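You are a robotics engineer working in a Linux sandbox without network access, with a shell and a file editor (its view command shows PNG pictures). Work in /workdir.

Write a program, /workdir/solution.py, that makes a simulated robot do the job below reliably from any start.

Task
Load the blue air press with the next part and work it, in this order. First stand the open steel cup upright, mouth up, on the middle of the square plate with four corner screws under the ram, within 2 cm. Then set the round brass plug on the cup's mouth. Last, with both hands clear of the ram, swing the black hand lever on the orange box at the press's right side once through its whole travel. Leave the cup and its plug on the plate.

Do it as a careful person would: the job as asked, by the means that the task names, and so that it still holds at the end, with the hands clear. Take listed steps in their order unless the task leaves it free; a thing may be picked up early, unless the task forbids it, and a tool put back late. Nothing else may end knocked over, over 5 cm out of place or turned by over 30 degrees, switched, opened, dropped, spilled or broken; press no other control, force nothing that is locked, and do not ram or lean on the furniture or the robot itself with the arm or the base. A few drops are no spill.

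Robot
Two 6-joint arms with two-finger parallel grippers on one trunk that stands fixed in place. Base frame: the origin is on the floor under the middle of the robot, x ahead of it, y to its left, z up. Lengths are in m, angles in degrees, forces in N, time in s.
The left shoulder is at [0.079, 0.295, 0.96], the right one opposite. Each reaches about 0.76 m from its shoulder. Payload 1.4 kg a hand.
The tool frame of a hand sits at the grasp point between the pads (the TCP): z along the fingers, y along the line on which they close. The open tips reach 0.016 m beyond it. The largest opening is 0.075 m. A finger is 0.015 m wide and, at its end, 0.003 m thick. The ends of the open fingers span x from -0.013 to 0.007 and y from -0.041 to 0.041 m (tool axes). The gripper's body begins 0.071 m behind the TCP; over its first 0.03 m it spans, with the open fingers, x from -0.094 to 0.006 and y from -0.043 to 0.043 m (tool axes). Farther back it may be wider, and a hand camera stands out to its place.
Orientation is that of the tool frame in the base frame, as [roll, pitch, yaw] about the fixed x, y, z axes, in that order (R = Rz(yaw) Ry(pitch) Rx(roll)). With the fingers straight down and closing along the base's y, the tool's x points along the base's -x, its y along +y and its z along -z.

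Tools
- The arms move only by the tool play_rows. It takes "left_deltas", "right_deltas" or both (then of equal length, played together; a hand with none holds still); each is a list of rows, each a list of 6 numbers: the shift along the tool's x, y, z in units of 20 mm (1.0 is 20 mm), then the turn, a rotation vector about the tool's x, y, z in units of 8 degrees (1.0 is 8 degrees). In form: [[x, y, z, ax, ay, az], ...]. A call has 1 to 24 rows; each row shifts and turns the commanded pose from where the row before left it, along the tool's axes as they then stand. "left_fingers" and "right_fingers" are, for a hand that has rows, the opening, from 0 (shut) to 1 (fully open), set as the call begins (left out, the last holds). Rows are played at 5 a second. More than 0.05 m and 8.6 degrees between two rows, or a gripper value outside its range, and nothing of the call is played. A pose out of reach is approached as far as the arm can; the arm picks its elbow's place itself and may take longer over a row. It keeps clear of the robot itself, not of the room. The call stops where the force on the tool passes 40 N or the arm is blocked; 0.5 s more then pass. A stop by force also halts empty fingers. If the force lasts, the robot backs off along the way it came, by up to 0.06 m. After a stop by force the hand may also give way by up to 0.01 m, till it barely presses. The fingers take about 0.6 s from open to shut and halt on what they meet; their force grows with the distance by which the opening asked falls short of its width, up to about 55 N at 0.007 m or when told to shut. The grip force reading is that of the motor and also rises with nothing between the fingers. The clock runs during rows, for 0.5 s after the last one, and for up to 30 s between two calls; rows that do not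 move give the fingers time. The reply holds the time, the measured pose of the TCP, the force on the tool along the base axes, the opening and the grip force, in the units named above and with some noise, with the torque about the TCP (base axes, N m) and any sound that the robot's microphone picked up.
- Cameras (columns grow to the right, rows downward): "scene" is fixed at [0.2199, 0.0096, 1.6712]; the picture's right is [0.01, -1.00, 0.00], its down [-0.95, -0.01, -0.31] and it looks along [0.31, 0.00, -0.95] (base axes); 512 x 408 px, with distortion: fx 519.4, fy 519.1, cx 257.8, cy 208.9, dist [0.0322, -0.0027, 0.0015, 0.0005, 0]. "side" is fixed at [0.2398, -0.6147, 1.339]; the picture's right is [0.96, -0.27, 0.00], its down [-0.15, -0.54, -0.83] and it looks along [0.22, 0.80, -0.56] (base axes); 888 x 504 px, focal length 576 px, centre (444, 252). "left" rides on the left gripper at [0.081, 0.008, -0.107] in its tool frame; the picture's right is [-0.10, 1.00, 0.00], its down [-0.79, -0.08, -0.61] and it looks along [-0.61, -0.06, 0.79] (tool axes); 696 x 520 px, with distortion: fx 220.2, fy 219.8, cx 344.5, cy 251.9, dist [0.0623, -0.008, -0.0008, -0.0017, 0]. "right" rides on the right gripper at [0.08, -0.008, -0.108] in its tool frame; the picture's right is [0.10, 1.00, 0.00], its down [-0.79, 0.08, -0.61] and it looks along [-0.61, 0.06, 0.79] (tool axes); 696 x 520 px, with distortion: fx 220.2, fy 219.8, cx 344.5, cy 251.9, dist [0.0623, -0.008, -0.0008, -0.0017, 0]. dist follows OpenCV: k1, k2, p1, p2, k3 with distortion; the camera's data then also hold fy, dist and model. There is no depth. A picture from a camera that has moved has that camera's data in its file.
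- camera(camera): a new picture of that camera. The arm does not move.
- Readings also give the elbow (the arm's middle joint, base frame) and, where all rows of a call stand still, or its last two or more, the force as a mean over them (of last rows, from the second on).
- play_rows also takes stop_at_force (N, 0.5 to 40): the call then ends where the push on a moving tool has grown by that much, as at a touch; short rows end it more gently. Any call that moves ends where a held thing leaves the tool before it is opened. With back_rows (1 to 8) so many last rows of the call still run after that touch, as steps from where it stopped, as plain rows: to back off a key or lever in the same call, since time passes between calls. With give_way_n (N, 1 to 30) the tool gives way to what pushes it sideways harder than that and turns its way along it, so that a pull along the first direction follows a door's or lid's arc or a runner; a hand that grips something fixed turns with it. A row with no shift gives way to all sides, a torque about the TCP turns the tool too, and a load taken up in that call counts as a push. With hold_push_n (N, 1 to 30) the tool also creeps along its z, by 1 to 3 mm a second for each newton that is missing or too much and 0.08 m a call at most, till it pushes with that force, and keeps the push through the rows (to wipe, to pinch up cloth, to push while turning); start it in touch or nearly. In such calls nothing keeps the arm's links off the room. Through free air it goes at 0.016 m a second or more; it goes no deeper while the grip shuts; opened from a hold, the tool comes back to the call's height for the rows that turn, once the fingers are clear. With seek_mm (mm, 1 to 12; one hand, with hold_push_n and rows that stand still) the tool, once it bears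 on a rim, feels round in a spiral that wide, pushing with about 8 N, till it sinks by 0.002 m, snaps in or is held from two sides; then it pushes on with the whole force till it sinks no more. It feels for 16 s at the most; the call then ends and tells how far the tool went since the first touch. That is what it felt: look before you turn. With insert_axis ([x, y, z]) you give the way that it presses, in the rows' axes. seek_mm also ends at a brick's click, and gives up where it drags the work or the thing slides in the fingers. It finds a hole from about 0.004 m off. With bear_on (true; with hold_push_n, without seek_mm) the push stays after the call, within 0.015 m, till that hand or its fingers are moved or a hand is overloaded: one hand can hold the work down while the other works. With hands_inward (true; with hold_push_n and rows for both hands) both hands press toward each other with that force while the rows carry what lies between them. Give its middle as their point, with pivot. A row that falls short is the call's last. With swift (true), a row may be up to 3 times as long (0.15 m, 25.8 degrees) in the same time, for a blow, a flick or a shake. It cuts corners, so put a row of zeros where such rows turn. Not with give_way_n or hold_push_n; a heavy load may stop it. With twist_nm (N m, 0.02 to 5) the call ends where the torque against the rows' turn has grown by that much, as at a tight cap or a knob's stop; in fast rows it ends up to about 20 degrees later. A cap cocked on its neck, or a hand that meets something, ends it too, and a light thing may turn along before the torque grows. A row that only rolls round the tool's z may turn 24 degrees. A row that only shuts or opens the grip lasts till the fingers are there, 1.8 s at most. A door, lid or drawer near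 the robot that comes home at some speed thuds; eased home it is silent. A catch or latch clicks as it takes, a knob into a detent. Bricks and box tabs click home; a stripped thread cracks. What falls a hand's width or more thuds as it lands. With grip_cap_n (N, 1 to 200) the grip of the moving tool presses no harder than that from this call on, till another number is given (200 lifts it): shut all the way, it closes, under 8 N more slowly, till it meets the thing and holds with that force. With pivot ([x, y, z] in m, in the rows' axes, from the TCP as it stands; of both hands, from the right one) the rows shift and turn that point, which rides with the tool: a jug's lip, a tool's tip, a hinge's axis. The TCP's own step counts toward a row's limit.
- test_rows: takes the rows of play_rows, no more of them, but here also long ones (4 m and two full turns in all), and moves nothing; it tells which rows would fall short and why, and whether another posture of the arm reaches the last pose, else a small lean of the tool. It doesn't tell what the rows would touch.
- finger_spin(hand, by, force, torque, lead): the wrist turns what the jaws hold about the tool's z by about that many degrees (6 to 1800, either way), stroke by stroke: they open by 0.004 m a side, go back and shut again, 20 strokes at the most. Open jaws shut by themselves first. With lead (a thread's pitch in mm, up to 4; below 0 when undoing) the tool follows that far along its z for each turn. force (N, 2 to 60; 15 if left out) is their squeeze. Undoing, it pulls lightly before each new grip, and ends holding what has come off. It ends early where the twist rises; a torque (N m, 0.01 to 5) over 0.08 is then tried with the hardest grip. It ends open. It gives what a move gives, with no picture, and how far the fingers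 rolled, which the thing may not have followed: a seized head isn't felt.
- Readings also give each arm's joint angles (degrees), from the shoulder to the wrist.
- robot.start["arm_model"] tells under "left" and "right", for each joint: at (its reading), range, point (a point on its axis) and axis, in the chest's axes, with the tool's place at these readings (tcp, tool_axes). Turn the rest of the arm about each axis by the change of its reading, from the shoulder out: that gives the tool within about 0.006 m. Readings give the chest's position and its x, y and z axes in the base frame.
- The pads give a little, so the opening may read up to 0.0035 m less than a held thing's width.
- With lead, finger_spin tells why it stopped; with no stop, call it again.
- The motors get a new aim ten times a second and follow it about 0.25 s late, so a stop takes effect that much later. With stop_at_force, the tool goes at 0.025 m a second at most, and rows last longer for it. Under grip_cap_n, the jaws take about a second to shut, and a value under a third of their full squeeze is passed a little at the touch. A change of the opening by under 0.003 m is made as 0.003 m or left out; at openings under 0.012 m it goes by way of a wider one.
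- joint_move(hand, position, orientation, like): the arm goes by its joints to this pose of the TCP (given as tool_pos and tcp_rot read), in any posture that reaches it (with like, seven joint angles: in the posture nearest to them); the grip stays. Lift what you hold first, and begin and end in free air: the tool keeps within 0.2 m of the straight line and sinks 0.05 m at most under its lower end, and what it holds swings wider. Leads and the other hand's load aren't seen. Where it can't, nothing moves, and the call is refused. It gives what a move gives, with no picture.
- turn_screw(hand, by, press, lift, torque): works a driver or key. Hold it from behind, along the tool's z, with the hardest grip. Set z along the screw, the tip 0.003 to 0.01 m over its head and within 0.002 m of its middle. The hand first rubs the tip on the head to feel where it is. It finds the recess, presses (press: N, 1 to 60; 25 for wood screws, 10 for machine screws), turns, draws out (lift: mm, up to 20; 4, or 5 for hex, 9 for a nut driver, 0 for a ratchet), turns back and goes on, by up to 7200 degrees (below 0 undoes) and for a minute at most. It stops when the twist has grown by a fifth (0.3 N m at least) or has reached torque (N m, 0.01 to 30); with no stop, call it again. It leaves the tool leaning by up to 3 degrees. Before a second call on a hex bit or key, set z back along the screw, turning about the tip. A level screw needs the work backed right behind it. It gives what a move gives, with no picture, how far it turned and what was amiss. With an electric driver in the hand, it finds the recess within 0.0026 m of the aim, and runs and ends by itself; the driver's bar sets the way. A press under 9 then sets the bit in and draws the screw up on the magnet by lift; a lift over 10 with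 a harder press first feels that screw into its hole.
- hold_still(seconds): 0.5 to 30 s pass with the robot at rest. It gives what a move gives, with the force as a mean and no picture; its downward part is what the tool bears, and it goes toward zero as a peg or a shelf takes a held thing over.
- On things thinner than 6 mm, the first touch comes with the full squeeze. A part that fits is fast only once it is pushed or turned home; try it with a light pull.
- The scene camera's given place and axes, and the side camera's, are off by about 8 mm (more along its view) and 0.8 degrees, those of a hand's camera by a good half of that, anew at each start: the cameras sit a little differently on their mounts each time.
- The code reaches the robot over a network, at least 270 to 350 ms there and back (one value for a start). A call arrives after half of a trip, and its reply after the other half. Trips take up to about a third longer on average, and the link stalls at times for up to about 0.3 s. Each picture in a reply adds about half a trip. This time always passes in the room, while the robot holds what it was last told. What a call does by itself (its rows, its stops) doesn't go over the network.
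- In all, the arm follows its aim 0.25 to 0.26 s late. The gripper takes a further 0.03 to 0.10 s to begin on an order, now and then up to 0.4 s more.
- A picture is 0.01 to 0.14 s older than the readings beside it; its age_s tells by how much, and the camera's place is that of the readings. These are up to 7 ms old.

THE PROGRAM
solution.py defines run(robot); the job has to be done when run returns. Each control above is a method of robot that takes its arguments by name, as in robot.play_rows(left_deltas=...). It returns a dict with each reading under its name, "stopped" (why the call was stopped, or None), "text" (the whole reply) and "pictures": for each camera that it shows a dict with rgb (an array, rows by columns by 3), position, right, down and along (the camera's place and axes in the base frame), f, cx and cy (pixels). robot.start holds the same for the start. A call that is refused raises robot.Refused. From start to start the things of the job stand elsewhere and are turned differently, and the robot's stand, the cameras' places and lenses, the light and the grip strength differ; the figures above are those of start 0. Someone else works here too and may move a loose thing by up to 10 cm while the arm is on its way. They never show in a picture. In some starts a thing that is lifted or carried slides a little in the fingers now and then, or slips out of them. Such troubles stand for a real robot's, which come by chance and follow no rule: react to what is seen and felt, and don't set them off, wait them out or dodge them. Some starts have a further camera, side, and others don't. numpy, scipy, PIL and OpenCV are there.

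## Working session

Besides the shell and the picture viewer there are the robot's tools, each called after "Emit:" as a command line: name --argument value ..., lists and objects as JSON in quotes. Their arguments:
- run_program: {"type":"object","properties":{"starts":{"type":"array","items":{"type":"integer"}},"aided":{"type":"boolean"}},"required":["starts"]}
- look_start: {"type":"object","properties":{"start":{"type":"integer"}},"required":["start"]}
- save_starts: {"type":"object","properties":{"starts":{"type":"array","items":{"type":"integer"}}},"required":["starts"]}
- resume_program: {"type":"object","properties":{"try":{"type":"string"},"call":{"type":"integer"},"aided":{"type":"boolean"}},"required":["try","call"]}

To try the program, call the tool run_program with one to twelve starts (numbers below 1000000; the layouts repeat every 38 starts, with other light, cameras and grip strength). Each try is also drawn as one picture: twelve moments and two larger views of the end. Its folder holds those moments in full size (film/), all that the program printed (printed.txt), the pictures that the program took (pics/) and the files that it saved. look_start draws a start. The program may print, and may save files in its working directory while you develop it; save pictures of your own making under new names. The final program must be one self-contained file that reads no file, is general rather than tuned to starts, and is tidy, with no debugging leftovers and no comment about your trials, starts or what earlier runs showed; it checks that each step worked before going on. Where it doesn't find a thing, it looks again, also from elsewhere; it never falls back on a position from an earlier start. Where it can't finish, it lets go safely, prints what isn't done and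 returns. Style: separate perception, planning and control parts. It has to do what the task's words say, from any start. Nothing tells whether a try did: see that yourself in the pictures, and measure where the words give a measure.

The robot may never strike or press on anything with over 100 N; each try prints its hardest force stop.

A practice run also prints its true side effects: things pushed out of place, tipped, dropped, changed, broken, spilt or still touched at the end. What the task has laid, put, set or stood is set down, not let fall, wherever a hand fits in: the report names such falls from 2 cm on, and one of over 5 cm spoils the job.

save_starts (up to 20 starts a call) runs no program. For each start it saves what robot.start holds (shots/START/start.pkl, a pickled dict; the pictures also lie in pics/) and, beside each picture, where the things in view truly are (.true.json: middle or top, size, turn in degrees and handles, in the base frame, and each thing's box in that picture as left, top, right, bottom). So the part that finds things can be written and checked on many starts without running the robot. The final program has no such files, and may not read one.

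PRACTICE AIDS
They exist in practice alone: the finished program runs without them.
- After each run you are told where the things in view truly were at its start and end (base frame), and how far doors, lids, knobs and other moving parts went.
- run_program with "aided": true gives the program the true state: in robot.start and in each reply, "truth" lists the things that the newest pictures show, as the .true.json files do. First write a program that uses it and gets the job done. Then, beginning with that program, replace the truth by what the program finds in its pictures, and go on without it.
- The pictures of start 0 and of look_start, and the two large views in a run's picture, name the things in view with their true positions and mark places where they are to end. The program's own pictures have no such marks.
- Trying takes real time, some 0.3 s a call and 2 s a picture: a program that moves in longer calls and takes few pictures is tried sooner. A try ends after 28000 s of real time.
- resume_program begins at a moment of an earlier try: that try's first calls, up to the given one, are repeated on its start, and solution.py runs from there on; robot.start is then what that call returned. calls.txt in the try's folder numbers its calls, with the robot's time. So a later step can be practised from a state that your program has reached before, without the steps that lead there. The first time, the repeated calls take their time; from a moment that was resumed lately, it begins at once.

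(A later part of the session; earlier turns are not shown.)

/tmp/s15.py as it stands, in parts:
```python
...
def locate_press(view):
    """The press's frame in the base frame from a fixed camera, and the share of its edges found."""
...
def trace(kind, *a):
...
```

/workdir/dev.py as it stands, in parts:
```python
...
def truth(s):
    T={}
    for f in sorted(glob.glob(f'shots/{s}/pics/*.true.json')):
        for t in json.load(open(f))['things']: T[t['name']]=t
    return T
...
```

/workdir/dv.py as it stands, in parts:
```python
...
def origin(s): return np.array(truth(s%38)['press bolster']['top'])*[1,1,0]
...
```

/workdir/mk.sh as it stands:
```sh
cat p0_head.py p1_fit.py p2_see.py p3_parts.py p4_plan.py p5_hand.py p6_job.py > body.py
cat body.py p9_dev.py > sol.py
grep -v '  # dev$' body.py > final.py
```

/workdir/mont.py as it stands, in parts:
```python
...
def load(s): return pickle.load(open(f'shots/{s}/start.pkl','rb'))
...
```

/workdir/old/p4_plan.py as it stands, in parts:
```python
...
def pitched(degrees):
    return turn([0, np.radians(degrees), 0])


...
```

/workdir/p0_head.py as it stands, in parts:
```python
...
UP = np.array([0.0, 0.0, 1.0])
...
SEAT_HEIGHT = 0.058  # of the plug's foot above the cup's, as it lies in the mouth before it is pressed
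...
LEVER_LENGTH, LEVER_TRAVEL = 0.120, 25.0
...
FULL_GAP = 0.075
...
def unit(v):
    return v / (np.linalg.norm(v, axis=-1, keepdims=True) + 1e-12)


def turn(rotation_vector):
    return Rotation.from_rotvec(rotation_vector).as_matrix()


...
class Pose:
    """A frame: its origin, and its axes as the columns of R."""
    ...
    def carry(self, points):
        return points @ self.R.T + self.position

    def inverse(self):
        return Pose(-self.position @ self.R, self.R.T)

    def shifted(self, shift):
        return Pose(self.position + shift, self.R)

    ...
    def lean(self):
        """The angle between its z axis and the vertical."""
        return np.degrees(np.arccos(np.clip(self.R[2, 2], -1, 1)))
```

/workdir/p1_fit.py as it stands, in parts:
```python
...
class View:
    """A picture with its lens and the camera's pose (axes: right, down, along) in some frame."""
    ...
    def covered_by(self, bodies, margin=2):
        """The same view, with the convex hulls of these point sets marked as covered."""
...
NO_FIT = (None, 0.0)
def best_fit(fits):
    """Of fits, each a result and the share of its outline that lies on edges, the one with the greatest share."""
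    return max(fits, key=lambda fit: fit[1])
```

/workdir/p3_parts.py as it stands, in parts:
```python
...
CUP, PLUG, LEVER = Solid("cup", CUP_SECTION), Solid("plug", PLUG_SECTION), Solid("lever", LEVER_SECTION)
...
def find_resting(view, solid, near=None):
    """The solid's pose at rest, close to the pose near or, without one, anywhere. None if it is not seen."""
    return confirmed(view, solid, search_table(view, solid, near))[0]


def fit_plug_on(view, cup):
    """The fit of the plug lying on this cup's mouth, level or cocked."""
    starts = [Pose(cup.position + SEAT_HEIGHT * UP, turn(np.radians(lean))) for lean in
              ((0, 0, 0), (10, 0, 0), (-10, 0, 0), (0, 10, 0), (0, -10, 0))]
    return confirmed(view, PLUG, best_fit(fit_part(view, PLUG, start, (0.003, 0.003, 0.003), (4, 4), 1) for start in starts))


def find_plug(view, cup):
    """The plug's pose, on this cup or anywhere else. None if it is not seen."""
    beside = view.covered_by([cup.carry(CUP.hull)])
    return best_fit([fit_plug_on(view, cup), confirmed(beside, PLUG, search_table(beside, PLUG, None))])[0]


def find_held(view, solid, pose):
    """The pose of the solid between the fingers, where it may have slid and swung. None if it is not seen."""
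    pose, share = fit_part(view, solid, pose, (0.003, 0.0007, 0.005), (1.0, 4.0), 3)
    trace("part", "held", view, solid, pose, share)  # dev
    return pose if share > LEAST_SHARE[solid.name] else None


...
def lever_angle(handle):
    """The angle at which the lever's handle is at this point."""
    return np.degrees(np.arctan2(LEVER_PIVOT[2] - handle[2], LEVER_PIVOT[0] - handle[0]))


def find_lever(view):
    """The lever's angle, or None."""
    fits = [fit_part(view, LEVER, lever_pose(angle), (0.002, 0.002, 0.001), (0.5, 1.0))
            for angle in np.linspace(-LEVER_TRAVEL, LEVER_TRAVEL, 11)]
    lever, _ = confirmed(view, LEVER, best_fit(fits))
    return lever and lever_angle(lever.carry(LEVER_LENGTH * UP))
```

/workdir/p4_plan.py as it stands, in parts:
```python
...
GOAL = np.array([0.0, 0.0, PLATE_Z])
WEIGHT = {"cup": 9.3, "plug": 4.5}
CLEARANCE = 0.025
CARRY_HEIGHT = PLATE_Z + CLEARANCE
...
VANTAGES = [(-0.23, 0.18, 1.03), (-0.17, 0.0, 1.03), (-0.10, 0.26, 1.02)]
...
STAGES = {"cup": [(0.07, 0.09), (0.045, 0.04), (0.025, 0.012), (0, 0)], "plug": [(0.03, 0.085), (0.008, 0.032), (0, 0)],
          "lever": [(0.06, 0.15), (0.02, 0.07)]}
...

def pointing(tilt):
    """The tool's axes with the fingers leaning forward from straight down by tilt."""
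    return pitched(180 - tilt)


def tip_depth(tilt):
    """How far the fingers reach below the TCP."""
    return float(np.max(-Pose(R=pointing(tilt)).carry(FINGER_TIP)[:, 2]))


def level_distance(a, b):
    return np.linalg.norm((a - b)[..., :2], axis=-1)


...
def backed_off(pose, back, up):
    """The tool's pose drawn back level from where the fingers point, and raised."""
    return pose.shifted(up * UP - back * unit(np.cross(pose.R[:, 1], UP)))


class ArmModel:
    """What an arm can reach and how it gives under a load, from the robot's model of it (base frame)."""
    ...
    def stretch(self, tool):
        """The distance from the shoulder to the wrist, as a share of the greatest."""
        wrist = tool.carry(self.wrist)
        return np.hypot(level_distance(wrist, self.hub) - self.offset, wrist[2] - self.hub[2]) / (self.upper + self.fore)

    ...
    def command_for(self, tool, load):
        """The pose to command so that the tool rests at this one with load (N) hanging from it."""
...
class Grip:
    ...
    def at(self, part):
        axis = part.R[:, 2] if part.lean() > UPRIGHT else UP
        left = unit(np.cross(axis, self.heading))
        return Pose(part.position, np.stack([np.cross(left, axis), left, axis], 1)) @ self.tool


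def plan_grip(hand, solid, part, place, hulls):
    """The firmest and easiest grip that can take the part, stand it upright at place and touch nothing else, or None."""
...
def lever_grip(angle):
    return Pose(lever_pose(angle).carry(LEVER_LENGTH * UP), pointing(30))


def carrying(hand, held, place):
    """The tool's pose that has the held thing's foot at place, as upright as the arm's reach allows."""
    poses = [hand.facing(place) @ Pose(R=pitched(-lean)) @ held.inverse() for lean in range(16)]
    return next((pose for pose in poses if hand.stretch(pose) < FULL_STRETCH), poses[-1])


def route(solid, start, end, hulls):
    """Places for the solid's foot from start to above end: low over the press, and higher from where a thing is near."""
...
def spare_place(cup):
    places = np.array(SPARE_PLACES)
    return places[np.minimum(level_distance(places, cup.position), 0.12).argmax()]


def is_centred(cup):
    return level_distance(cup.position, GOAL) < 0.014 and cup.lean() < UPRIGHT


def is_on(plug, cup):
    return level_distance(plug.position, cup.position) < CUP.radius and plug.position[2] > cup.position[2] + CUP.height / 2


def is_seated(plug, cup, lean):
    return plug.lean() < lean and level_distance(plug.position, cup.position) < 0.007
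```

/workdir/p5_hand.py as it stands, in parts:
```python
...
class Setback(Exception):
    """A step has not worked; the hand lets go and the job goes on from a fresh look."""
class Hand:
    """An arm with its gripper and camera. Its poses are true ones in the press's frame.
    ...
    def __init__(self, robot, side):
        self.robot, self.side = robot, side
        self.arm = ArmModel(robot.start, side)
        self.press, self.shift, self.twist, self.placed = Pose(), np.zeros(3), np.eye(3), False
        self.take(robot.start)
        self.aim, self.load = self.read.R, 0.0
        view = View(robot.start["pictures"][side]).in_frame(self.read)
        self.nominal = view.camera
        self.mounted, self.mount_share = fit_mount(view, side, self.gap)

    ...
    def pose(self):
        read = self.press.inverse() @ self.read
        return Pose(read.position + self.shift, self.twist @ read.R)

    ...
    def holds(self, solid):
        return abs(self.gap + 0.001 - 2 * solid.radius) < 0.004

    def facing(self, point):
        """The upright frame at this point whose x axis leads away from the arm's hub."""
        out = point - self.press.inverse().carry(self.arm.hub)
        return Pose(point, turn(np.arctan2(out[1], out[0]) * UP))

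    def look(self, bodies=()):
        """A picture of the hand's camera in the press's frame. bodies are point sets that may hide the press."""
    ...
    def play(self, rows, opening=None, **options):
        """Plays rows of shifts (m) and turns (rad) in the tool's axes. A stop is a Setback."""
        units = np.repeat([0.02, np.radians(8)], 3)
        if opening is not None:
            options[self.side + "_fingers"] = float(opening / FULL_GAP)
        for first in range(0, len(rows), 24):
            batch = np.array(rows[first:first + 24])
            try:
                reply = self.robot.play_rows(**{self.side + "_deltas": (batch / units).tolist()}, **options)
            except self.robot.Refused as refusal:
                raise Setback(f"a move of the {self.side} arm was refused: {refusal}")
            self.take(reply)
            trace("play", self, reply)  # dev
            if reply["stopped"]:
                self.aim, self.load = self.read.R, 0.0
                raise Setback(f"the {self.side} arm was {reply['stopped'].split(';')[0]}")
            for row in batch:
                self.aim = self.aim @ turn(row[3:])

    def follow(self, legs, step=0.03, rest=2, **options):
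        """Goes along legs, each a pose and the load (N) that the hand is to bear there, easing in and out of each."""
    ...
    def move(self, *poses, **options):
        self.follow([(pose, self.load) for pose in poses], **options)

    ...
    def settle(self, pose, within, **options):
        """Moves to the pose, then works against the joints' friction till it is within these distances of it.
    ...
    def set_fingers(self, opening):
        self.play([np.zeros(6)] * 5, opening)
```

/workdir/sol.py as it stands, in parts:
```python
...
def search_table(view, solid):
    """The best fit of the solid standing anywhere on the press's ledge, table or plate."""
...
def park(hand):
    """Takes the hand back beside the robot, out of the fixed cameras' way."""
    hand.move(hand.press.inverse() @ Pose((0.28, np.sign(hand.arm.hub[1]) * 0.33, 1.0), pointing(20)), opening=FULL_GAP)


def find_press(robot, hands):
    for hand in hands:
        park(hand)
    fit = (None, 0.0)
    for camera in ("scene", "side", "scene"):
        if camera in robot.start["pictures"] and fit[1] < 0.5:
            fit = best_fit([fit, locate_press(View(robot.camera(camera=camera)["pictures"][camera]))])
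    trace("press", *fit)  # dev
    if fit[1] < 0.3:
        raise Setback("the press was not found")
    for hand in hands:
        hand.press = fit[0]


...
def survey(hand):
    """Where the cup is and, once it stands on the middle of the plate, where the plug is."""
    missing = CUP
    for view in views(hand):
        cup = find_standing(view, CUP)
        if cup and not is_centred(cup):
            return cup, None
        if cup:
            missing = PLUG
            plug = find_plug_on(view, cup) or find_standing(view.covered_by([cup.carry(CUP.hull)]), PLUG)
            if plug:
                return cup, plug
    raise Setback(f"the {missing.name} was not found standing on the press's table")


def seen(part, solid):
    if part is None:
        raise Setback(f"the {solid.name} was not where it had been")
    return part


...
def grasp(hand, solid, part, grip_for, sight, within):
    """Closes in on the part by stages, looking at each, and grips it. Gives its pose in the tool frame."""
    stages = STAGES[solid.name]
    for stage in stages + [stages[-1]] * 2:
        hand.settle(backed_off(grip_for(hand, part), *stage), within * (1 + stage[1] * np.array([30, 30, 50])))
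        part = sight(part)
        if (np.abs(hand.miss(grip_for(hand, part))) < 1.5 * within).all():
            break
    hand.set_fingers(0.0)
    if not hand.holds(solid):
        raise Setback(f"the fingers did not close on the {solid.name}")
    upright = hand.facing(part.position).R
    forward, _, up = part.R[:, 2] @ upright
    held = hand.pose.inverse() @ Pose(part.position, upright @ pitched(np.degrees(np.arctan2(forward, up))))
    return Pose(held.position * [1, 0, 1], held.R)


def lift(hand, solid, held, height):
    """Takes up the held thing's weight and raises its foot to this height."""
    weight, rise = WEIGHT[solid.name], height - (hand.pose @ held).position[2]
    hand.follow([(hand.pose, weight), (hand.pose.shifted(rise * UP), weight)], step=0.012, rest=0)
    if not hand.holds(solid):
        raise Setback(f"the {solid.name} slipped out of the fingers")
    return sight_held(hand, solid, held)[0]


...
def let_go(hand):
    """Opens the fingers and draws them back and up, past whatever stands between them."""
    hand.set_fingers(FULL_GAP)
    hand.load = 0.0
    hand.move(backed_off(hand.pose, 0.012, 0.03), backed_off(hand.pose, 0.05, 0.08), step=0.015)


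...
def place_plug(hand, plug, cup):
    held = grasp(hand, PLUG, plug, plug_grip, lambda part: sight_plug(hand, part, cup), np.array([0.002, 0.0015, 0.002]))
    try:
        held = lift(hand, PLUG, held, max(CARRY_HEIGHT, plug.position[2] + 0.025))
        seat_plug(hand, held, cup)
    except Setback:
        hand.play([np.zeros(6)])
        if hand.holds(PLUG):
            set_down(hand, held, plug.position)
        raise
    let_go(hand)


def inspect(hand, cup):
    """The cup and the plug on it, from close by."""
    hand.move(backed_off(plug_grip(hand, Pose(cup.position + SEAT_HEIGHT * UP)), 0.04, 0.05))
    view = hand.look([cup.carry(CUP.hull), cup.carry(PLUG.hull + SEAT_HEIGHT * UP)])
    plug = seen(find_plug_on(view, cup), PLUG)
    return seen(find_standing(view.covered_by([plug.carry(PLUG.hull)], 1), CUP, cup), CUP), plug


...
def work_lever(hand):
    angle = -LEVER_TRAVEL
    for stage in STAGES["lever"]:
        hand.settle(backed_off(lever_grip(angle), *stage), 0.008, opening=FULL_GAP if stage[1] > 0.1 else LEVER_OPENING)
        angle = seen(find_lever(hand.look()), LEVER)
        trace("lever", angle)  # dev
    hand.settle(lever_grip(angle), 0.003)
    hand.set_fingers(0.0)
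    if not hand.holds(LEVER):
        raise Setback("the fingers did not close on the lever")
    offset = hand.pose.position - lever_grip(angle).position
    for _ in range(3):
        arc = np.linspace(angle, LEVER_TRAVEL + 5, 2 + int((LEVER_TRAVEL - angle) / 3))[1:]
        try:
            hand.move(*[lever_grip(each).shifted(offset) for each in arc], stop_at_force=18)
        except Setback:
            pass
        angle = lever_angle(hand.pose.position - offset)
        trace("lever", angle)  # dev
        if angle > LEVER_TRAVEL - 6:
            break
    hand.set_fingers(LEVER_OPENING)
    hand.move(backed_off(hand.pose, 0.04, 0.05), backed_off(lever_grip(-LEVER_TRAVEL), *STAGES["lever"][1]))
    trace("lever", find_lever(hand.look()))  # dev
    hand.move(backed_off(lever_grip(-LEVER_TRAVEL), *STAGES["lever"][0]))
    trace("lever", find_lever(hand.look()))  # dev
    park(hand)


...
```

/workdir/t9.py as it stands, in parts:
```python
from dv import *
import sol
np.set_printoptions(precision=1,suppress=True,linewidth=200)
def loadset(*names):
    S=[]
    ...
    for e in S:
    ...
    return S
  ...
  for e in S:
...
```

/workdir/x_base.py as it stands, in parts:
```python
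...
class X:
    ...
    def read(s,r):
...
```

```bash
cd /workdir && python3 - <<'E'
def sub(f,a,b,cnt=1):
    s=open(f).read(); assert a in s,(f,a); open(f,'w').write(s.replace(a,b,cnt))
sub('p5_hand.py','''            for row in batch:
                self.aim = self.aim @ turn(row[3:])
''','''            if batch.any() and "out of reach" in reply["text"]:
                self.aim = self.arm.command_for(self.read, self.load).R
                raise Setback(f"the {self.side} arm could not reach its aim")
            for row in batch:
                self.aim = self.aim @ turn(row[3:])
''')
E
cat > p6_job.py <<'E'


# ---------------------------------------------------------------------------------------------------------------
# Control: the job
# ---------------------------------------------------------------------------------------------------------------
LOAD_ATTEMPTS, LEVER_ATTEMPTS = 24, 4
LEVER_OPENING = 0.055


def report(setback):
    print("Setback:", setback)
    trace("SETBACK", setback)  # dev


def park(hand):
    """Takes the hand back beside the robot, out of the fixed cameras' way."""
    hand.move(hand.press.inverse() @ Pose((0.28, np.sign(hand.arm.hub[1]) * 0.33, 1.0), pointing(20)), opening=FULL_GAP)


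def find_press(robot, hands):
    for hand in hands:
        park(hand)
    fit = NO_FIT
    for camera in ("scene", "side", "scene"):
        if camera in robot.start["pictures"] and fit[1] < 0.5:
            fit = best_fit([fit, locate_press(View(robot.camera(camera=camera)["pictures"][camera]))])
    trace("press", *fit)  # dev
    if fit[1] < 0.3:
        raise Setback("the press was not found")
    for hand in hands:
        hand.press = fit[0]


def go_to_vantage(hand, vantage):
    hand.move(hand.facing(np.array(vantage)) @ Pose(R=pointing(42)), opening=FULL_GAP)


def survey(hand, first):
    """The cup and the plug, from one vantage after the other. The plug may stay unseen till the cup is in its place."""
    missing = CUP
    for vantage in np.roll(VANTAGES, -first, axis=0):
        go_to_vantage(hand, vantage)
        view = hand.look()
        cup = find_resting(view, CUP) if hand.placed else None
        if cup:
            missing, plug = PLUG, find_plug(view, cup)
            if plug or not is_centred(cup):
                return cup, plug
    raise Setback(f"the {missing.name} was not found standing on the press's table")


def seen(part, solid):
    if part is None:
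        raise Setback(f"the {solid.name} was not where it had been")
    return part


def sight_resting(hand, solid, part, hulls):
    view = hand.look([part.carry(solid.hull), *hulls])
    return seen(find_resting(view, solid, part), solid)


def sight_stack(hand, cup):
    """The cup and the plug that lies on it."""
    view = hand.look([cup.carry(CUP.hull), cup.carry(PLUG.hull + SEAT_HEIGHT * UP)])
    plug = seen(fit_plug_on(view, cup)[0], PLUG)
    return seen(find_resting(view.covered_by([plug.carry(PLUG.hull)], 1), CUP, cup), CUP), plug


def sight_held(hand, solid, held, hulls):
    """The held thing's pose in the tool frame, and the picture."""
    if not hand.holds(solid):
        raise Setback(f"the {solid.name} slipped out of the fingers")
    view = hand.look([(hand.pose @ held).carry(solid.hull), *hulls])
    part = find_held(view, solid, hand.pose @ held)
    return (hand.pose.inverse() @ part if part else held), view


def grasp(hand, solid, part, grip, sight):
    """Closes in on the part by stages, looking at each, and grips it. Gives its pose in the tool frame."""
    stages, within = STAGES[solid.name], np.array(GRIP_TOLERANCE[solid.name])
    for stage in stages + [stages[-1]] * 2:
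        hand.settle(backed_off(grip.at(part), *stage), within * (1 + stage[1] * np.array([30, 30, 50])))
        part = sight(part)
        if (np.abs(hand.miss(grip.at(part))) < 1.5 * within).all():
            break
    hand.set_fingers(0.0)
    if not hand.holds(solid):
        raise Setback(f"the fingers did not close on the {solid.name}")
    own = hand.pose.inverse() @ part
    return Pose(own.position * [1, 0, 1], pitched(np.degrees(np.arctan2(own.R[0, 2], own.R[2, 2]))))


def lift(hand, solid, held, hulls):
    """Takes up the held thing's weight, raises it clear and looks how it hangs."""
    weight, foot = WEIGHT[solid.name], (hand.pose @ held).position
    rise = max(CARRY_HEIGHT - foot[2], CLEARANCE)
    hand.follow([(hand.pose, weight), (hand.pose.shifted(rise * UP), weight)], step=0.012, rest=0)
    return sight_held(hand, solid, held, hulls)[0]


def set_down(hand, solid, held, place, hulls):
    """Carries the held thing to place, lowers it and gives up its weight, all in one slow move."""
    poses = [carrying(hand, held, point) for point in route(solid, (hand.pose @ held).position, place, hulls) + [place]]
    hand.follow([(pose, WEIGHT[solid.name]) for pose in poses] + [(poses[-1], 0.0)], step=0.04, stop_at_force=40)


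def let_go(hand):
    """Opens the fingers and draws them back and up, past whatever stands between them."""
    hand.set_fingers(FULL_GAP)
    hand.load = 0.0
    hand.move(backed_off(hand.pose, 0.012, 0.03), backed_off(hand.pose, 0.05, 0.08), step=0.015)


def planned_grip(hand, solid, part, place, hulls):
    grip = plan_grip(hand, solid, part, place, hulls)
    if grip is None:
        raise Setback(f"the {solid.name} lies where the hand cannot take it")
    trace("grip", np.degrees(np.arctan2(grip.heading[1], grip.heading[0])).round(), 180 - grip.tool.lean().round(), grip.tool)  # dev
    return grip


def place_cup(hand, cup, plug):
    """Stands the cup on the middle of the plate, and sets it down anew if it has landed wide of it."""
    hulls = [plug.carry(PLUG.hull)] if plug else []
    held = grasp(hand, CUP, cup, planned_grip(hand, CUP, cup, GOAL, hulls), lambda part: sight_resting(hand, CUP, part, hulls))
    for _ in range(3):
        held = lift(hand, CUP, held, hulls)
        lag = 0.004 * unit((GOAL - (hand.pose @ held).position) * [1, 1, 0])
        set_down(hand, CUP, held, GOAL + lag, hulls)
        held, _ = sight_held(hand, CUP, held, hulls)
        if level_distance((hand.pose @ held).position, GOAL) < 0.010:
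            break
    let_go(hand)


def take_plug(hand, plug, cup, place):
    """Grips the plug in a way that can also set it down at place, and lifts it."""
    hulls = [cup.carry(CUP.hull)]

    def sight(part):
        return sight_stack(hand, cup)[1] if is_on(plug, cup) else sight_resting(hand, PLUG, part, hulls)

    return lift(hand, PLUG, grasp(hand, PLUG, plug, planned_grip(hand, PLUG, plug, place, hulls), sight), hulls)


def put_plug_aside(hand, held, cup):
    set_down(hand, PLUG, held, spare_place(cup), [cup.carry(CUP.hull)])
    let_go(hand)


def sight_over(hand, held, cup):
    """The held plug's pose in the tool frame and the cup below it, both from one picture."""
    held, view = sight_held(hand, PLUG, held, [cup.carry(CUP.hull)])
    return held, seen(find_resting(view.covered_by([(hand.pose @ held).carry(PLUG.hull)], 1), CUP, cup), CUP)


def seat_plug(hand, held, cup):
    """Brings the held plug over the cup, lines the two up by sight and lowers it into the mouth."""
    places = route(PLUG, (hand.pose @ held).position, cup.position, [cup.carry(CUP.hull)])
    hand.move(*[carrying(hand, held, place) for place in places])
    for gap in (0.006, 0.002, 0.002, 0.002):
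        held, cup = sight_over(hand, held, cup)
        foot, mouth = (hand.pose @ held).position, cup.position + CUP.height * UP
        if foot[2] < mouth[2] + 0.008 and level_distance(foot, mouth) < 0.0015:
            break
        hand.settle(carrying(hand, held, mouth + gap * UP), (0.0005 + gap / 4, 0.0005 + gap / 6, 0.006), step=0.015)
    lower_plug(hand, held, cup)


def lower_plug(hand, held, cup):
    down = hand.pose.shifted(cup.position + SEAT_HEIGHT * UP - (hand.pose @ held).position)
    hand.follow([(down, hand.load), (down, 0.0)], step=0.006)
    for _ in range(3):
        held, cup = sight_over(hand, held, cup)
        miss = (cup.position - (hand.pose @ held).position) * [1, 1, 0]
        if np.linalg.norm(miss) < 0.001:
            break
        hand.settle(hand.pose.shifted(miss), (0.0007, 0.0007, 0.005))


def place_plug(hand, plug, cup):
    held = take_plug(hand, plug, cup, cup.position + SEAT_HEIGHT * UP)
    try:
        seat_plug(hand, held, cup)
    except Setback:
        if hand.holds(PLUG):
            put_plug_aside(hand, held, find_resting(hand.look(), CUP) or cup)
        raise
    let_go(hand)


def inspect(hand, cup):
    """The cup and the plug on it, from close by."""
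    hand.move(backed_off(hand.facing(cup.position + 0.08 * UP) @ Pose(R=pointing(42)), 0.045, 0.05))
    return sight_stack(hand, cup)


def load_press(hand):
    """Looks at how things stand and does the step that is due, till the plug lies on the centred cup. Gives the cup."""
    setbacks = reseatings = 0
    for _ in range(LOAD_ATTEMPTS):
        try:
            cup, plug = survey(hand, setbacks // 2)
            if not is_centred(cup):
                if plug and (is_on(plug, cup) or level_distance(plug.position, GOAL) < 0.085):
                    put_plug_aside(hand, take_plug(hand, plug, cup, spare_place(cup)), cup)
                else:
                    place_cup(hand, cup, plug)
            else:
                if is_on(plug, cup):
                    cup, plug = inspect(hand, cup)
                    if is_seated(plug, cup, 6 if reseatings < 2 else 15):
                        hand.move(backed_off(hand.pose, 0.05, 0.03))
                        go_to_vantage(hand, VANTAGES[0])
                        return cup
                    reseatings += 1
                place_plug(hand, plug, cup)
            setbacks = 0
        except Setback as setback:
            report(setback)
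            setbacks += 1
            if hand.pose.position[2] < 0.95:
                let_go(hand)
    raise Setback("the press could not be loaded")


def is_still_loaded(hand, cup):
    try:
        cup, plug = sight_stack(hand, cup)
    except Setback:
        return False
    return level_distance(cup.position, GOAL) < 0.017 and is_on(plug, cup)


def sight_lever(hand, stage):
    """The lever's angle, seen from this stage of the way to its upper end."""
    hand.settle(backed_off(lever_grip(-LEVER_TRAVEL), *stage), 0.008, opening=FULL_GAP if stage[1] > 0.1 else LEVER_OPENING)
    angle = find_lever(hand.look())
    trace("lever", angle)  # dev
    return angle if hand.placed else None


def take_lever(hand):
    """Grips the lever's handle. Gives its angle."""
    for _ in range(LEVER_ATTEMPTS):
        try:
            angle = seen([sight_lever(hand, stage) for stage in STAGES["lever"]][-1], LEVER)
            hand.settle(backed_off(lever_grip(angle), 0.01, 0.035), 0.005)
            hand.settle(lever_grip(angle), 0.003)
            hand.set_fingers(0.0)
            if hand.holds(LEVER):
                return angle
            raise Setback("the fingers did not close on the lever")
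        except Setback as setback:
            report(setback)
            leave_lever(hand)
    raise Setback("the lever could not be gripped")


def leave_lever(hand):
    hand.set_fingers(LEVER_OPENING)
    hand.move(backed_off(hand.pose, 0.04, 0.05))


def push_lever(hand, angle):
    """Leads the gripped lever down its arc till it meets its stop. Gives the angle that the hand has come to."""
    offset = hand.pose.position - lever_grip(angle).position
    for _ in range(3):
        arc = np.linspace(angle, LEVER_TRAVEL + 5, 2 + max(0, int((LEVER_TRAVEL - angle) / 3)))[1:]
        try:
            hand.move(*[lever_grip(each).shifted(offset) for each in arc], stop_at_force=18)
        except Setback:
            pass
        angle = lever_angle(hand.pose.position - offset)
        trace("lever", angle)  # dev
        if angle > LEVER_TRAVEL - 6 or not hand.holds(LEVER):
            break
    return angle


def swing_lever(hand, angle):
    """Swings the gripped lever to its lower end, lets go and looks whether it is there."""
    for _ in range(LEVER_ATTEMPTS):
        felt = push_lever(hand, angle)
        leave_lever(hand)
        angle = sight_lever(hand, STAGES["lever"][-1])
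        if (felt if angle is None else (felt + angle) / 2) > LEVER_TRAVEL - 8:
            return
        angle = take_lever(hand)
    raise Setback("the lever did not go through its whole travel")


def withdraw(hand):
    """Lets go, if need be, and takes the hand away from the press."""
    try:
        if hand.placed and hand.pose.position[2] < 0.95:
            let_go(hand)
        park(hand)
    except Setback as setback:
        report(setback)


def run(robot):
    left, right = Hand(robot, "left"), Hand(robot, "right")
    undone = "the press is not loaded and the lever is not swung"
    try:
        find_press(robot, (left, right))
        for _ in range(LEVER_ATTEMPTS):
            cup = load_press(left)
            angle = take_lever(right)
            if is_still_loaded(left, cup):
                break
            leave_lever(right)
        else:
            raise Setback("the load does not stay in its place")
        undone = "the lever is not swung"
        swing_lever(right, angle)
        print("Done: the cup and its plug stand on the plate, and the lever is swung.")
    except Setback as setback:
        print(f"Not done: {undone}, since {setback}.")
    for hand in (right, left):
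        withdraw(hand)
E
python3 - <<'E'
def sub(f,a,b,cnt=1):
    s=open(f).read(); assert a in s,(f,a); open(f,'w').write(s.replace(a,b,cnt))
sub('/workdir/p4_plan.py','''

def pointing(tilt):''','''# How near the hand has to be to its grip: outward, sideways and up.
GRIP_TOLERANCE = {"cup": (0.003, 0.001, 0.004), "plug": (0.002, 0.0015, 0.002)}


def pointing(tilt):''')
E
sh mk.sh && cat > t10.py <<'E'
from dv import *
np.set_printoptions(precision=1,suppress=True,linewidth=200)
class R: pass
def hand(s,side='left'):
    h=Hand.__new__(Hand);h.side=side;h.arm=ArmModel(load(s),side);h.press=Pose(origin(s));h.shift=np.zeros(3);h.twist=np.eye(3);return h
def desc(h,g,part):
    if g is None: return 'NONE'
    f=h.facing(part.position).R[:,0]
    t=180-g.tool.lean()
    return f"sw{np.degrees(np.arctan2(np.cross(f,g.heading)[2],f@g.heading)):.0f} t{t:.0f} tips{(g.tool.position[2]-tip_depth(t))*1000:.1f} st{h.stretch(g.at(part)):.3f}"
if __name__=='__main__':
  for s in (0,1,2,4,7,8,15,16,18,19,25,29,34):
    T=truth(s);O=origin(s);h=hand(s)
    cup=Pose(np.array(T['steel housing']['centre'])-O-0.03*UP);plug=Pose(np.array(T['brass end plug']['centre'])-O-0.011*UP)
    t0=time.time()
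    g=plan_grip(h,CUP,cup,GOAL,[plug.carry(PLUG.hull)]);c=Pose(GOAL)
    g2=plan_grip(h,PLUG,plug,GOAL+SEAT_HEIGHT*UP,[c.carry(CUP.hull)])
    t1=time.time()-t0
    pl=Pose(GOAL+[0,0,0.0575],turn([0.19,0,0]));g3=plan_grip(h,PLUG,pl,GOAL+SEAT_HEIGHT*UP,[c.carry(CUP.hull)])
    c2=Pose(GOAL+[0.054,-0.057,0]);g4=plan_grip(h,CUP,c2,GOAL,[])
    p2=Pose((0.028,0.117,0.7912),turn([-0.47,0,0]));g5=plan_grip(h,PLUG,p2,GOAL+SEAT_HEIGHT*UP,[c.carry(CUP.hull)])
    p3=Pose((0.0,0.07,0.795));g6=plan_grip(h,PLUG,p3,GOAL+SEAT_HEIGHT*UP,[c.carry(CUP.hull)])
    print(s,O[:2]*1000,'%.1fs'%t1,desc(h,g,cup),desc(h,g2,plug),'cocked '+desc(h,g3,pl),'far '+desc(h,g4,c2),'lean '+desc(h,g5,p2),'adj '+desc(h,g6,p3),sep=' | ')
E
python3 t10.py
```

```text
Traceback (most recent call last):
  File "/workdir/t10.py", line 1, in <module>
    from dv import *
  File "/workdir/dv.py", line 1, in <module>
    from sol import *
  File "/workdir/sol.py", line 482, in <module>
    CUP, PLUG, LEVER = Solid("cup", CUP_SECTION), Solid("plug", PLUG_SECTION), Solid("lever", LEVER_SECTION)
                                                                               ~~~~~^^^^^^^^^^^^^^^^^^^^^^^^
  File "/workdir/sol.py", line 443, in __init__
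    self.foot = self.corners[self.corners[:, 1] < 0.003, 0].max() - 0.001
                ~~~~~~~~~~~~~~~~~~~~~~~~~~~~~~~~~~~~~~~~~~~~~~~^^
ValueError: zero-size array to reduction operation maximum which has no identity
```

```bash
cd /workdir && sed -i 's/self.corners\[self.corners\[:, 1\] < 0.003, 0\].max() - 0.001/self.corners[self.corners[:, 1] < self.corners[0, 1] + 0.003, 0].max() - 0.001/' p3_parts.py && sh mk.sh && python3 t10.py
```

```text
0 | [610.  55.] | 0.1s | sw0 t35 tips28.0 st0.650 | sw0 t37 tips6.0 st0.862 | cocked sw-15 t39 tips9.0 st0.977 | far sw0 t51 tips28.0 st0.969 | lean sw-15 t37 tips6.0 st0.885 | adj sw-30 t37 tips6.0 st0.909
1 | [660. 105.] | 0.1s | sw0 t41 tips28.0 st0.631 | sw0 t43 tips6.0 st0.906 | cocked sw0 t45 tips12.5 st0.967 | far sw0 t57 tips28.0 st0.978 | lean sw0 t43 tips9.0 st0.922 | adj sw-30 t43 tips6.0 st0.938
2 | [560.   5.] | 0.1s | sw0 t35 tips28.0 st0.595 | sw0 t35 tips6.0 st0.798 | cocked sw-15 t37 tips9.0 st0.963 | far sw0 t47 tips28.0 st0.961 | lean sw-15 t33 tips6.0 st0.825 | adj sw-15 t37 tips6.0 st0.828
4 | [660.  55.] | 0.1s | sw0 t45 tips28.0 st0.630 | sw0 t47 tips6.0 st0.888 | cocked sw0 t51 tips12.5 st0.959 | far sw0 t63 tips43.0 st0.977 | lean sw15 t47 tips9.0 st0.893 | adj sw-30 t47 tips6.0 st0.939
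7 | [560.  55.] | 0.2s | sw0 t35 tips28.0 st0.548 | sw0 t35 tips16.3 st0.761 | cocked sw-15 t35 tips9.0 st0.928 | far sw0 t39 tips28.0 st0.972 | lean sw-15 t35 tips6.0 st0.804 | adj sw-30 t35 tips6.0 st0.831
8 | [610. 105.] | 0.2s | sw0 t35 tips28.0 st0.592 | sw0 t35 tips16.3 st0.839 | cocked sw0 t35 tips12.5 st0.963 | far sw0 t45 tips28.0 st0.972 | lean sw0 t35 tips9.0 st0.887 | adj sw-30 t35 tips6.0 st0.897
15 | [660.   5.] | 0.1s | sw0 t51 tips28.0 st0.626 | sw0 t49 tips6.0 st0.885 | cocked sw0 t55 tips12.5 st0.972 | far NONE | lean sw15 t49 tips9.0 st0.888 | adj sw-30 t51 tips6.0 st0.947
16 | [660. 105.] | 0.1s | sw0 t41 tips28.0 st0.688 | sw0 t43 tips6.0 st0.907 | cocked sw0 t45 tips12.5 st0.967 | far sw0 t57 tips28.0 st0.978 | lean sw0 t43 tips9.0 st0.922 | adj sw-30 t43 tips6.0 st0.939
18 | [560. 105.] | 0.2s | sw0 t35 tips28.0 st0.509 | sw0 t35 tips16.3 st0.744 | cocked sw0 t35 tips12.5 st0.880 | far sw0 t35 tips28.0 st0.963 | lean sw0 t35 tips9.0 st0.791 | adj sw-30 t35 tips6.0 st0.805
19 | [560.  55.] | 0.1s | sw0 t35 tips28.0 st0.496 | sw0 t35 tips6.0 st0.787 | cocked sw-15 t35 tips9.0 st0.928 | far sw0 t39 tips28.0 st0.974 | lean sw-15 t35 tips6.0 st0.804 | adj sw-30 t35 tips6.0 st0.831
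25 | [660.  55.] | 0.1s | sw0 t45 tips28.0 st0.717 | sw0 t47 tips6.0 st0.881 | cocked sw0 t51 tips12.5 st0.958 | far sw0 t63 tips43.0 st0.977 | lean sw15 t47 tips9.0 st0.893 | adj sw-30 t47 tips6.0 st0.938
29 | [660. 105.] | 0.1s | sw0 t41 tips28.0 st0.669 | sw0 t43 tips16.3 st0.887 | cocked sw0 t45 tips12.5 st0.966 | far sw0 t57 tips28.0 st0.978 | lean sw0 t43 tips9.0 st0.922 | adj sw-30 t43 tips6.0 st0.939
34 | [560. 105.] | 0.1s | sw0 t35 tips28.0 st0.625 | sw0 t35 tips6.0 st0.776 | cocked sw0 t35 tips12.5 st0.880 | far sw0 t35 tips28.0 st0.963 | lean sw0 t35 tips9.0 st0.791 | adj sw-30 t35 tips6.0 st0.804
```

```bash
cd /workdir && cat > t11.py <<'E'
from t9 import *
S=[e for e in loadset('015_start1','015_start7')]
done=set()
for e in S:
    v=e['view'];so={'cup':CUP,'plug':PLUG}[e['solid']];true=e['centre']-{'cup':0.030,'plug':0.011}[e['solid']]*UP
    if v.camera.position[2]<1.02 or v.camera.position[0]>-0.2 or (e['run'],e['n'],e['solid']) in done: continue
    done.add((e['run'],e['n'],e['solid']))
    if so is PLUG and true[2]>0.84: continue
    t0=time.time();p,s=search_table(v,so,None)
    print(e['run'],e['n'],so.name,(p.position-true)*1000,'%.2f (old %.2f) lean %.0f true %d %.1fs'%(s,e['share'],p.lean(),e['tilt'],time.time()-t0))
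E
python3 t11.py; cp sol.py solution.py
```

```text
015_start1 5 cup [ 0.5  0.7 -0.1] 0.73 (old 0.70) lean 0 true 0 1.1s
015_start1 28 cup [ 2.5 -1.7 -0.8] 0.91 (old 0.85) lean 0 true 0 1.1s
015_start1 35 cup [ 1.5 -0.8 -0.2] 0.86 (old 0.83) lean 0 true 0 1.0s
015_start2 5 cup [1.5 0.1 0.1] 0.85 (old 0.85) lean 0 true 0 0.9s
015_start2 21 cup [ 3.2 -1.9 -1. ] 0.90 (old 0.86) lean 0 true 0 0.9s
015_start2 21 plug [-0.1  0.9 -0.5] 0.70 (old 0.32) lean 0 true 0 0.7s
015_start2 38 cup [ 4.1 -2.5 -1.6] 0.89 (old 0.86) lean 0 true 0 0.9s
015_start2 38 plug [ 2.5  0.7 -2.1] 0.67 (old 0.35) lean 0 true 0 0.7s
015_start2 51 cup [ 3.8 -2.5 -1.2] 0.88 (old 0.86) lean 0 true 0 0.9s
015_start2 51 plug [ 0.6  0.7 -0.8] 0.69 (old 0.31) lean 0 true 0 0.7s
015_start3 5 cup [ 1.3 -0.6 -0.1] 0.90 (old 0.87) lean 0 true 0 0.9s
015_start3 22 cup [ 3.3 -1.6 -1.2] 0.93 (old 0.90) lean 0 true 0 1.0s
015_start3 22 plug [ 1.4  0.4 -1.4] 0.74 (old 0.36) lean 0 true 0 0.7s
015_start3 43 cup [ 3.2 -1.5 -1.2] 0.92 (old 0.90) lean 0 true 0 1.0s
015_start3 43 plug [ 0.7  0.8 -1.2] 0.73 (old 0.35) lean 0 true 0 0.7s
015_start3 56 cup [ 3.  -1.6 -1.2] 0.93 (old 0.90) lean 0 true 0 0.9s
015_start3 56 plug [ 1.7 -0.1 -2.1] 0.71 (old 0.36) lean 0 true 0 0.7s
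015_start7 5 cup [ 1.5 -0.4 -0.3] 0.76 (old 0.76) lean 0 true 0 1.0s
015_start7 24 cup [ 3.3 -1.6 -1.3] 0.88 (old 0.87) lean 0 true 0 1.0s
015_start7 24 plug [ 0.5  0.4 -0.9] 0.57 (old 0.36) lean 0 true 0 0.8s
015_start7 52 cup [ 2.5 -1.2 -0.8] 0.69 (old 0.63) lean 0 true 0 0.9s
015_start15 5 cup [1.3 0.3 0.4] 0.85 (old 0.85) lean 0 true 0 1.0s
015_start15 25 cup [ 3.2 -2.5 -1.3] 0.86 (old 0.83) lean 0 true 0 1.0s
015_start15 25 plug [ 1.   0.3 -1. ] 0.68 (old 0.35) lean 0 true 0 0.8s
015_start15 40 cup [ 2.5 -2.1 -0.8] 0.88 (old 0.83) lean 0 true 0 1.0s
015_start15 40 plug [ 0.9  0.3 -0.6] 0.66 (old 0.35) lean 0 true 0 0.8s
015_start15 56 cup [ 3.6 -2.8 -1.5] 0.85 (old 0.81) lean 0 true 0 1.0s
015_start15 56 plug [ 2.7  0.4 -1.8] 0.67 (old 0.30) lean 0 true 0 0.7s
015_start15 71 cup [ 3.3 -2.5 -1.3] 0.90 (old 0.83) lean 0 true 0 1.0s
015_start15 71 plug [ 0.7  0.2 -0.5] 0.66 (old 0.31) lean 0 true 0 0.8s
015_start21 5 cup [1.3 0.6 0.3] 0.85 (old 0.84) lean 0 true 0 1.1s
015_start21 21 cup [ 3.6 -1.5 -1.4] 0.89 (old 0.84) lean 0 true 0 1.0s
015_start21 21 plug [ 0.1  0.6 -0.7] 0.73 (old 0.35) lean 0 true 0 0.7s
015_start21 44 cup [ 2.2 -0.6 -0.4] 0.71 (old 0.65) lean 0 true 0 0.9s
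```

Emit:
run_program --starts '[1,2,3,7,15,21]' --aided true

```text
start 1: the program ran to its end; ended at 254 s after 107 calls; force stops 0; side effects: none; picture: runs/016_start1/film.png
truly, at the start (base frame, m): steel housing middle [0.522, 0.284, 0.81], turned -4.0 degrees; press bolster top [0.66, 0.105, 0.795], turned -90.0 degrees; brass end plug middle [0.68, 0.287, 0.791], turned -90.0 degrees; press lever middle [0.579, -0.17, 0.723], turned to -25.0 degrees (shut -25.0, open 25.0)
truly, at the end (base frame, m): steel housing middle [0.654, 0.1, 0.825], turned -28.0 degrees; press bolster top [0.66, 0.105, 0.795], turned -90.0 degrees; brass end plug middle [0.654, 0.1, 0.858], turned -103.0 degrees; press lever middle [0.579, -0.17, 0.657], turned to 25.0 degrees (shut -25.0, open 25.0)
truly, parts that move: press lever turns from -25 (shut) to 25 (open) degrees: -25 at the start, -25 to 25 on the way, 25 at the end; press ram slides from 0 (shut) to 420 (open) mm: 0 at the start, 0 to 366.5 on the way, 366.5 at the end
Setback: the left arm was stopped in row 15 (left hand): the held thing left the tool
Setback: the plug lies where the hand cannot take it
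Setback: the plug lies where the hand cannot take it
Setback: the cup lies where the hand cannot take it
Setback: the cup lies where the hand cannot take it
Done: the cup and its plug stand on the plate, and the lever is swung.

start 2: the program ran to its end; ended at 178 s after 75 calls; force stops 0; side effects: none; picture: runs/016_start2/film.png
truly, at the start (base frame, m): steel housing middle [0.462, 0.191, 0.81], turned -54.0 degrees; press bolster top [0.56, 0.005, 0.795], turned -90.0 degrees; brass end plug middle [0.58, 0.189, 0.791], turned -90.0 degrees; press lever middle [0.479, -0.27, 0.723], turned to -25.0 degrees (shut -25.0, open 25.0)
truly, at the end (base frame, m): steel housing middle [0.561, 0.011, 0.825], turned -73.0 degrees; press bolster top [0.56, 0.005, 0.795], turned -90.0 degrees; brass end plug middle [0.561, 0.011, 0.858], turned -108.0 degrees; press lever middle [0.479, -0.27, 0.657], turned to 25.0 degrees (shut -25.0, open 25.0); press ram middle [0.56, 0.005, 1.04], slid to 0.3665 (shut 0.0, open 0.42)
truly, parts that move: press lever turns from -25 (shut) to 25 (open) degrees: -25 at the start, -25 to 25 on the way, 25 at the end; press ram slides from 0 (shut) to 420 (open) mm: 366.5 at the start, 366.5 to 366.5 on the way, 366.5 at the end
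Done: the cup and its plug stand on the plate, and the lever is swung.

start 3: the program ran to its end; ended at 260 s after 111 calls; force stops 0; side effects: none; picture: runs/016_start3/film.png
truly, at the start (base frame, m): steel housing middle [0.49, 0.112, 0.81], turned -56.0 degrees; press bolster top [0.61, 0.055, 0.795], turned -90.0 degrees; brass end plug middle [0.63, 0.238, 0.791], turned -90.0 degrees; press lever middle [0.529, -0.22, 0.723], turned to -25.0 degrees (shut -25.0, open 25.0)
truly, at the end (base frame, m): steel housing middle [0.608, 0.049, 0.825], turned -65.0 degrees; press bolster top [0.61, 0.055, 0.795], turned -90.0 degrees; brass end plug middle [0.608, 0.049, 0.858], turned -109.0 degrees; press lever middle [0.529, -0.22, 0.657], turned to 25.0 degrees (shut -25.0, open 25.0); press ram middle [0.61, 0.055, 1.04], slid to 0.3665 (shut 0.0, open 0.42)
truly, parts that move: press lever turns from -25 (shut) to 25 (open) degrees: -25 at the start, -25 to 25 on the way, 25 at the end; press ram slides from 0 (shut) to 420 (open) mm: 248.7 at the start, 248.7 to 366.5 on the way, 366.5 at the end
Setback: the left arm was stopped in row 15 (left hand): the held thing left the tool
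Setback: the plug lies where the hand cannot take it
Done: the cup and its plug stand on the plate, and the lever is swung.

start 7: the program ran to its end; ended at 333 s after 122 calls; force stops 0; side effects: none; picture: runs/016_start7/film.png
truly, at the start (base frame, m): steel housing middle [0.439, 0.2, 0.81], turned 51.0 degrees; press bolster top [0.56, 0.055, 0.795], turned -90.0 degrees; brass end plug middle [0.562, 0.197, 0.791], turned -90.0 degrees; press lever middle [0.479, -0.22, 0.723], turned to -25.0 degrees (shut -25.0, open 25.0)
truly, at the end (base frame, m): steel housing middle [0.559, 0.054, 0.825], turned 40.0 degrees; press bolster top [0.56, 0.055, 0.795], turned -90.0 degrees; brass end plug middle [0.558, 0.055, 0.864], turned -61.0 degrees; press lever middle [0.479, -0.22, 0.723], turned to -25.0 degrees (shut -25.0, open 25.0)
truly, parts that move: press lever turns from -25 (shut) to 25 (open) degrees: -25 at the start, -25 to -25 on the way, -25 at the end; press ram slides from 0 (shut) to 420 (open) mm: 0 at the start, 0 to 0 on the way, 0 at the end
Setback: the plug lies where the hand cannot take it
Setback: the plug lies where the hand cannot take it
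Setback: the plug lies where the hand cannot take it
Setback: the plug lies where the hand cannot take it
Setback: the plug was not where it had been
Setback: the plug was not where it had been
Setback: the plug lies where the hand cannot take it
Setback: the plug lies where the hand cannot take it
Setback: the plug lies where the hand cannot take it
Setback: the plug lies where the hand cannot take it
Setback: the plug was not where it had been
Setback: the plug was not where it had been
Setback: the plug lies where the hand cannot take it
Setback: the plug lies where the hand cannot take it
Setback: the plug lies where the hand cannot take it
Setback: the plug lies where the hand cannot take it
Setback: the plug was not where it had been
Setback: the plug was not where it had been
Setback: the plug lies where the hand cannot take it
Setback: the plug lies where the hand cannot take it
Setback: the plug lies where the hand cannot take it
Setback: the plug lies where the hand cannot take it
Not done: the press is not loaded and the lever is not swung, since the press could not be loaded.

start 15: the program ran to its end; ended at 372 s after 160 calls; force stops 0; side effects: none; picture: runs/016_start15/film.png
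truly, at the start (base frame, m): steel housing middle [0.55, 0.204, 0.81], turned 13.0 degrees; press bolster top [0.66, 0.005, 0.795], turned -90.0 degrees; brass end plug middle [0.68, 0.178, 0.791], turned -90.0 degrees; press lever middle [0.579, -0.27, 0.723], turned to -25.0 degrees (shut -25.0, open 25.0)
truly, at the end (base frame, m): steel housing middle [0.657, 0.006, 0.825], turned -10.0 degrees; press bolster top [0.66, 0.005, 0.795], turned -90.0 degrees; brass end plug middle [0.657, 0.006, 0.858], turned -104.0 degrees; press lever middle [0.579, -0.27, 0.657], turned to 25.0 degrees (shut -25.0, open 25.0)
truly, parts that move: press lever turns from -25 (shut) to 25 (open) degrees: -25 at the start, -25 to 25 on the way, 25 at the end; press ram slides from 0 (shut) to 420 (open) mm: 0 at the start, 0 to 366.5 on the way, 366.5 at the end
Setback: the left arm could not reach its aim
Setback: the left arm was stopped in row 18 (left hand): the arm was blocked
Done: the cup and its plug stand on the plate, and the lever is swung.

start 21: the program ran to its end; ended at 465 s after 219 calls; force stops 0; side effects: none; picture: runs/016_start21/film.png
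truly, at the start (base frame, m): steel housing middle [0.482, 0.177, 0.81], turned -166.0 degrees; press bolster top [0.56, 0.005, 0.795], turned -90.0 degrees; brass end plug middle [0.58, 0.19, 0.791], turned -90.0 degrees; press lever middle [0.479, -0.27, 0.723], turned to -25.0 degrees (shut -25.0, open 25.0); hex plug middle [0.58, 0.615, 0.737], turned -90.0 degrees
truly, at the end (base frame, m): steel housing middle [0.553, 0.009, 0.825], turned 177.0 degrees; press bolster top [0.56, 0.005, 0.795], turned -90.0 degrees; brass end plug middle [0.553, 0.009, 0.858], turned -109.0 degrees; press lever middle [0.479, -0.27, 0.657], turned to 25.0 degrees (shut -25.0, open 25.0); press ram middle [0.56, 0.005, 1.04], slid to 0.3665 (shut 0.0, open 0.42)
truly, parts that move: press lever turns from -25 (shut) to 25 (open) degrees: -25 at the start, -25 to 25 on the way, 25 at the end; press ram slides from 0 (shut) to 420 (open) mm: 0 at the start, 0 to 366.5 on the way, 366.5 at the end
Setback: the left arm was stopped in row 1 (left hand): the held thing left the tool
Setback: the plug lies where the hand cannot take it
Setback: the plug lies where the hand cannot take it
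Done: the cup and its plug stand on the plate, and the lever is swung.
```

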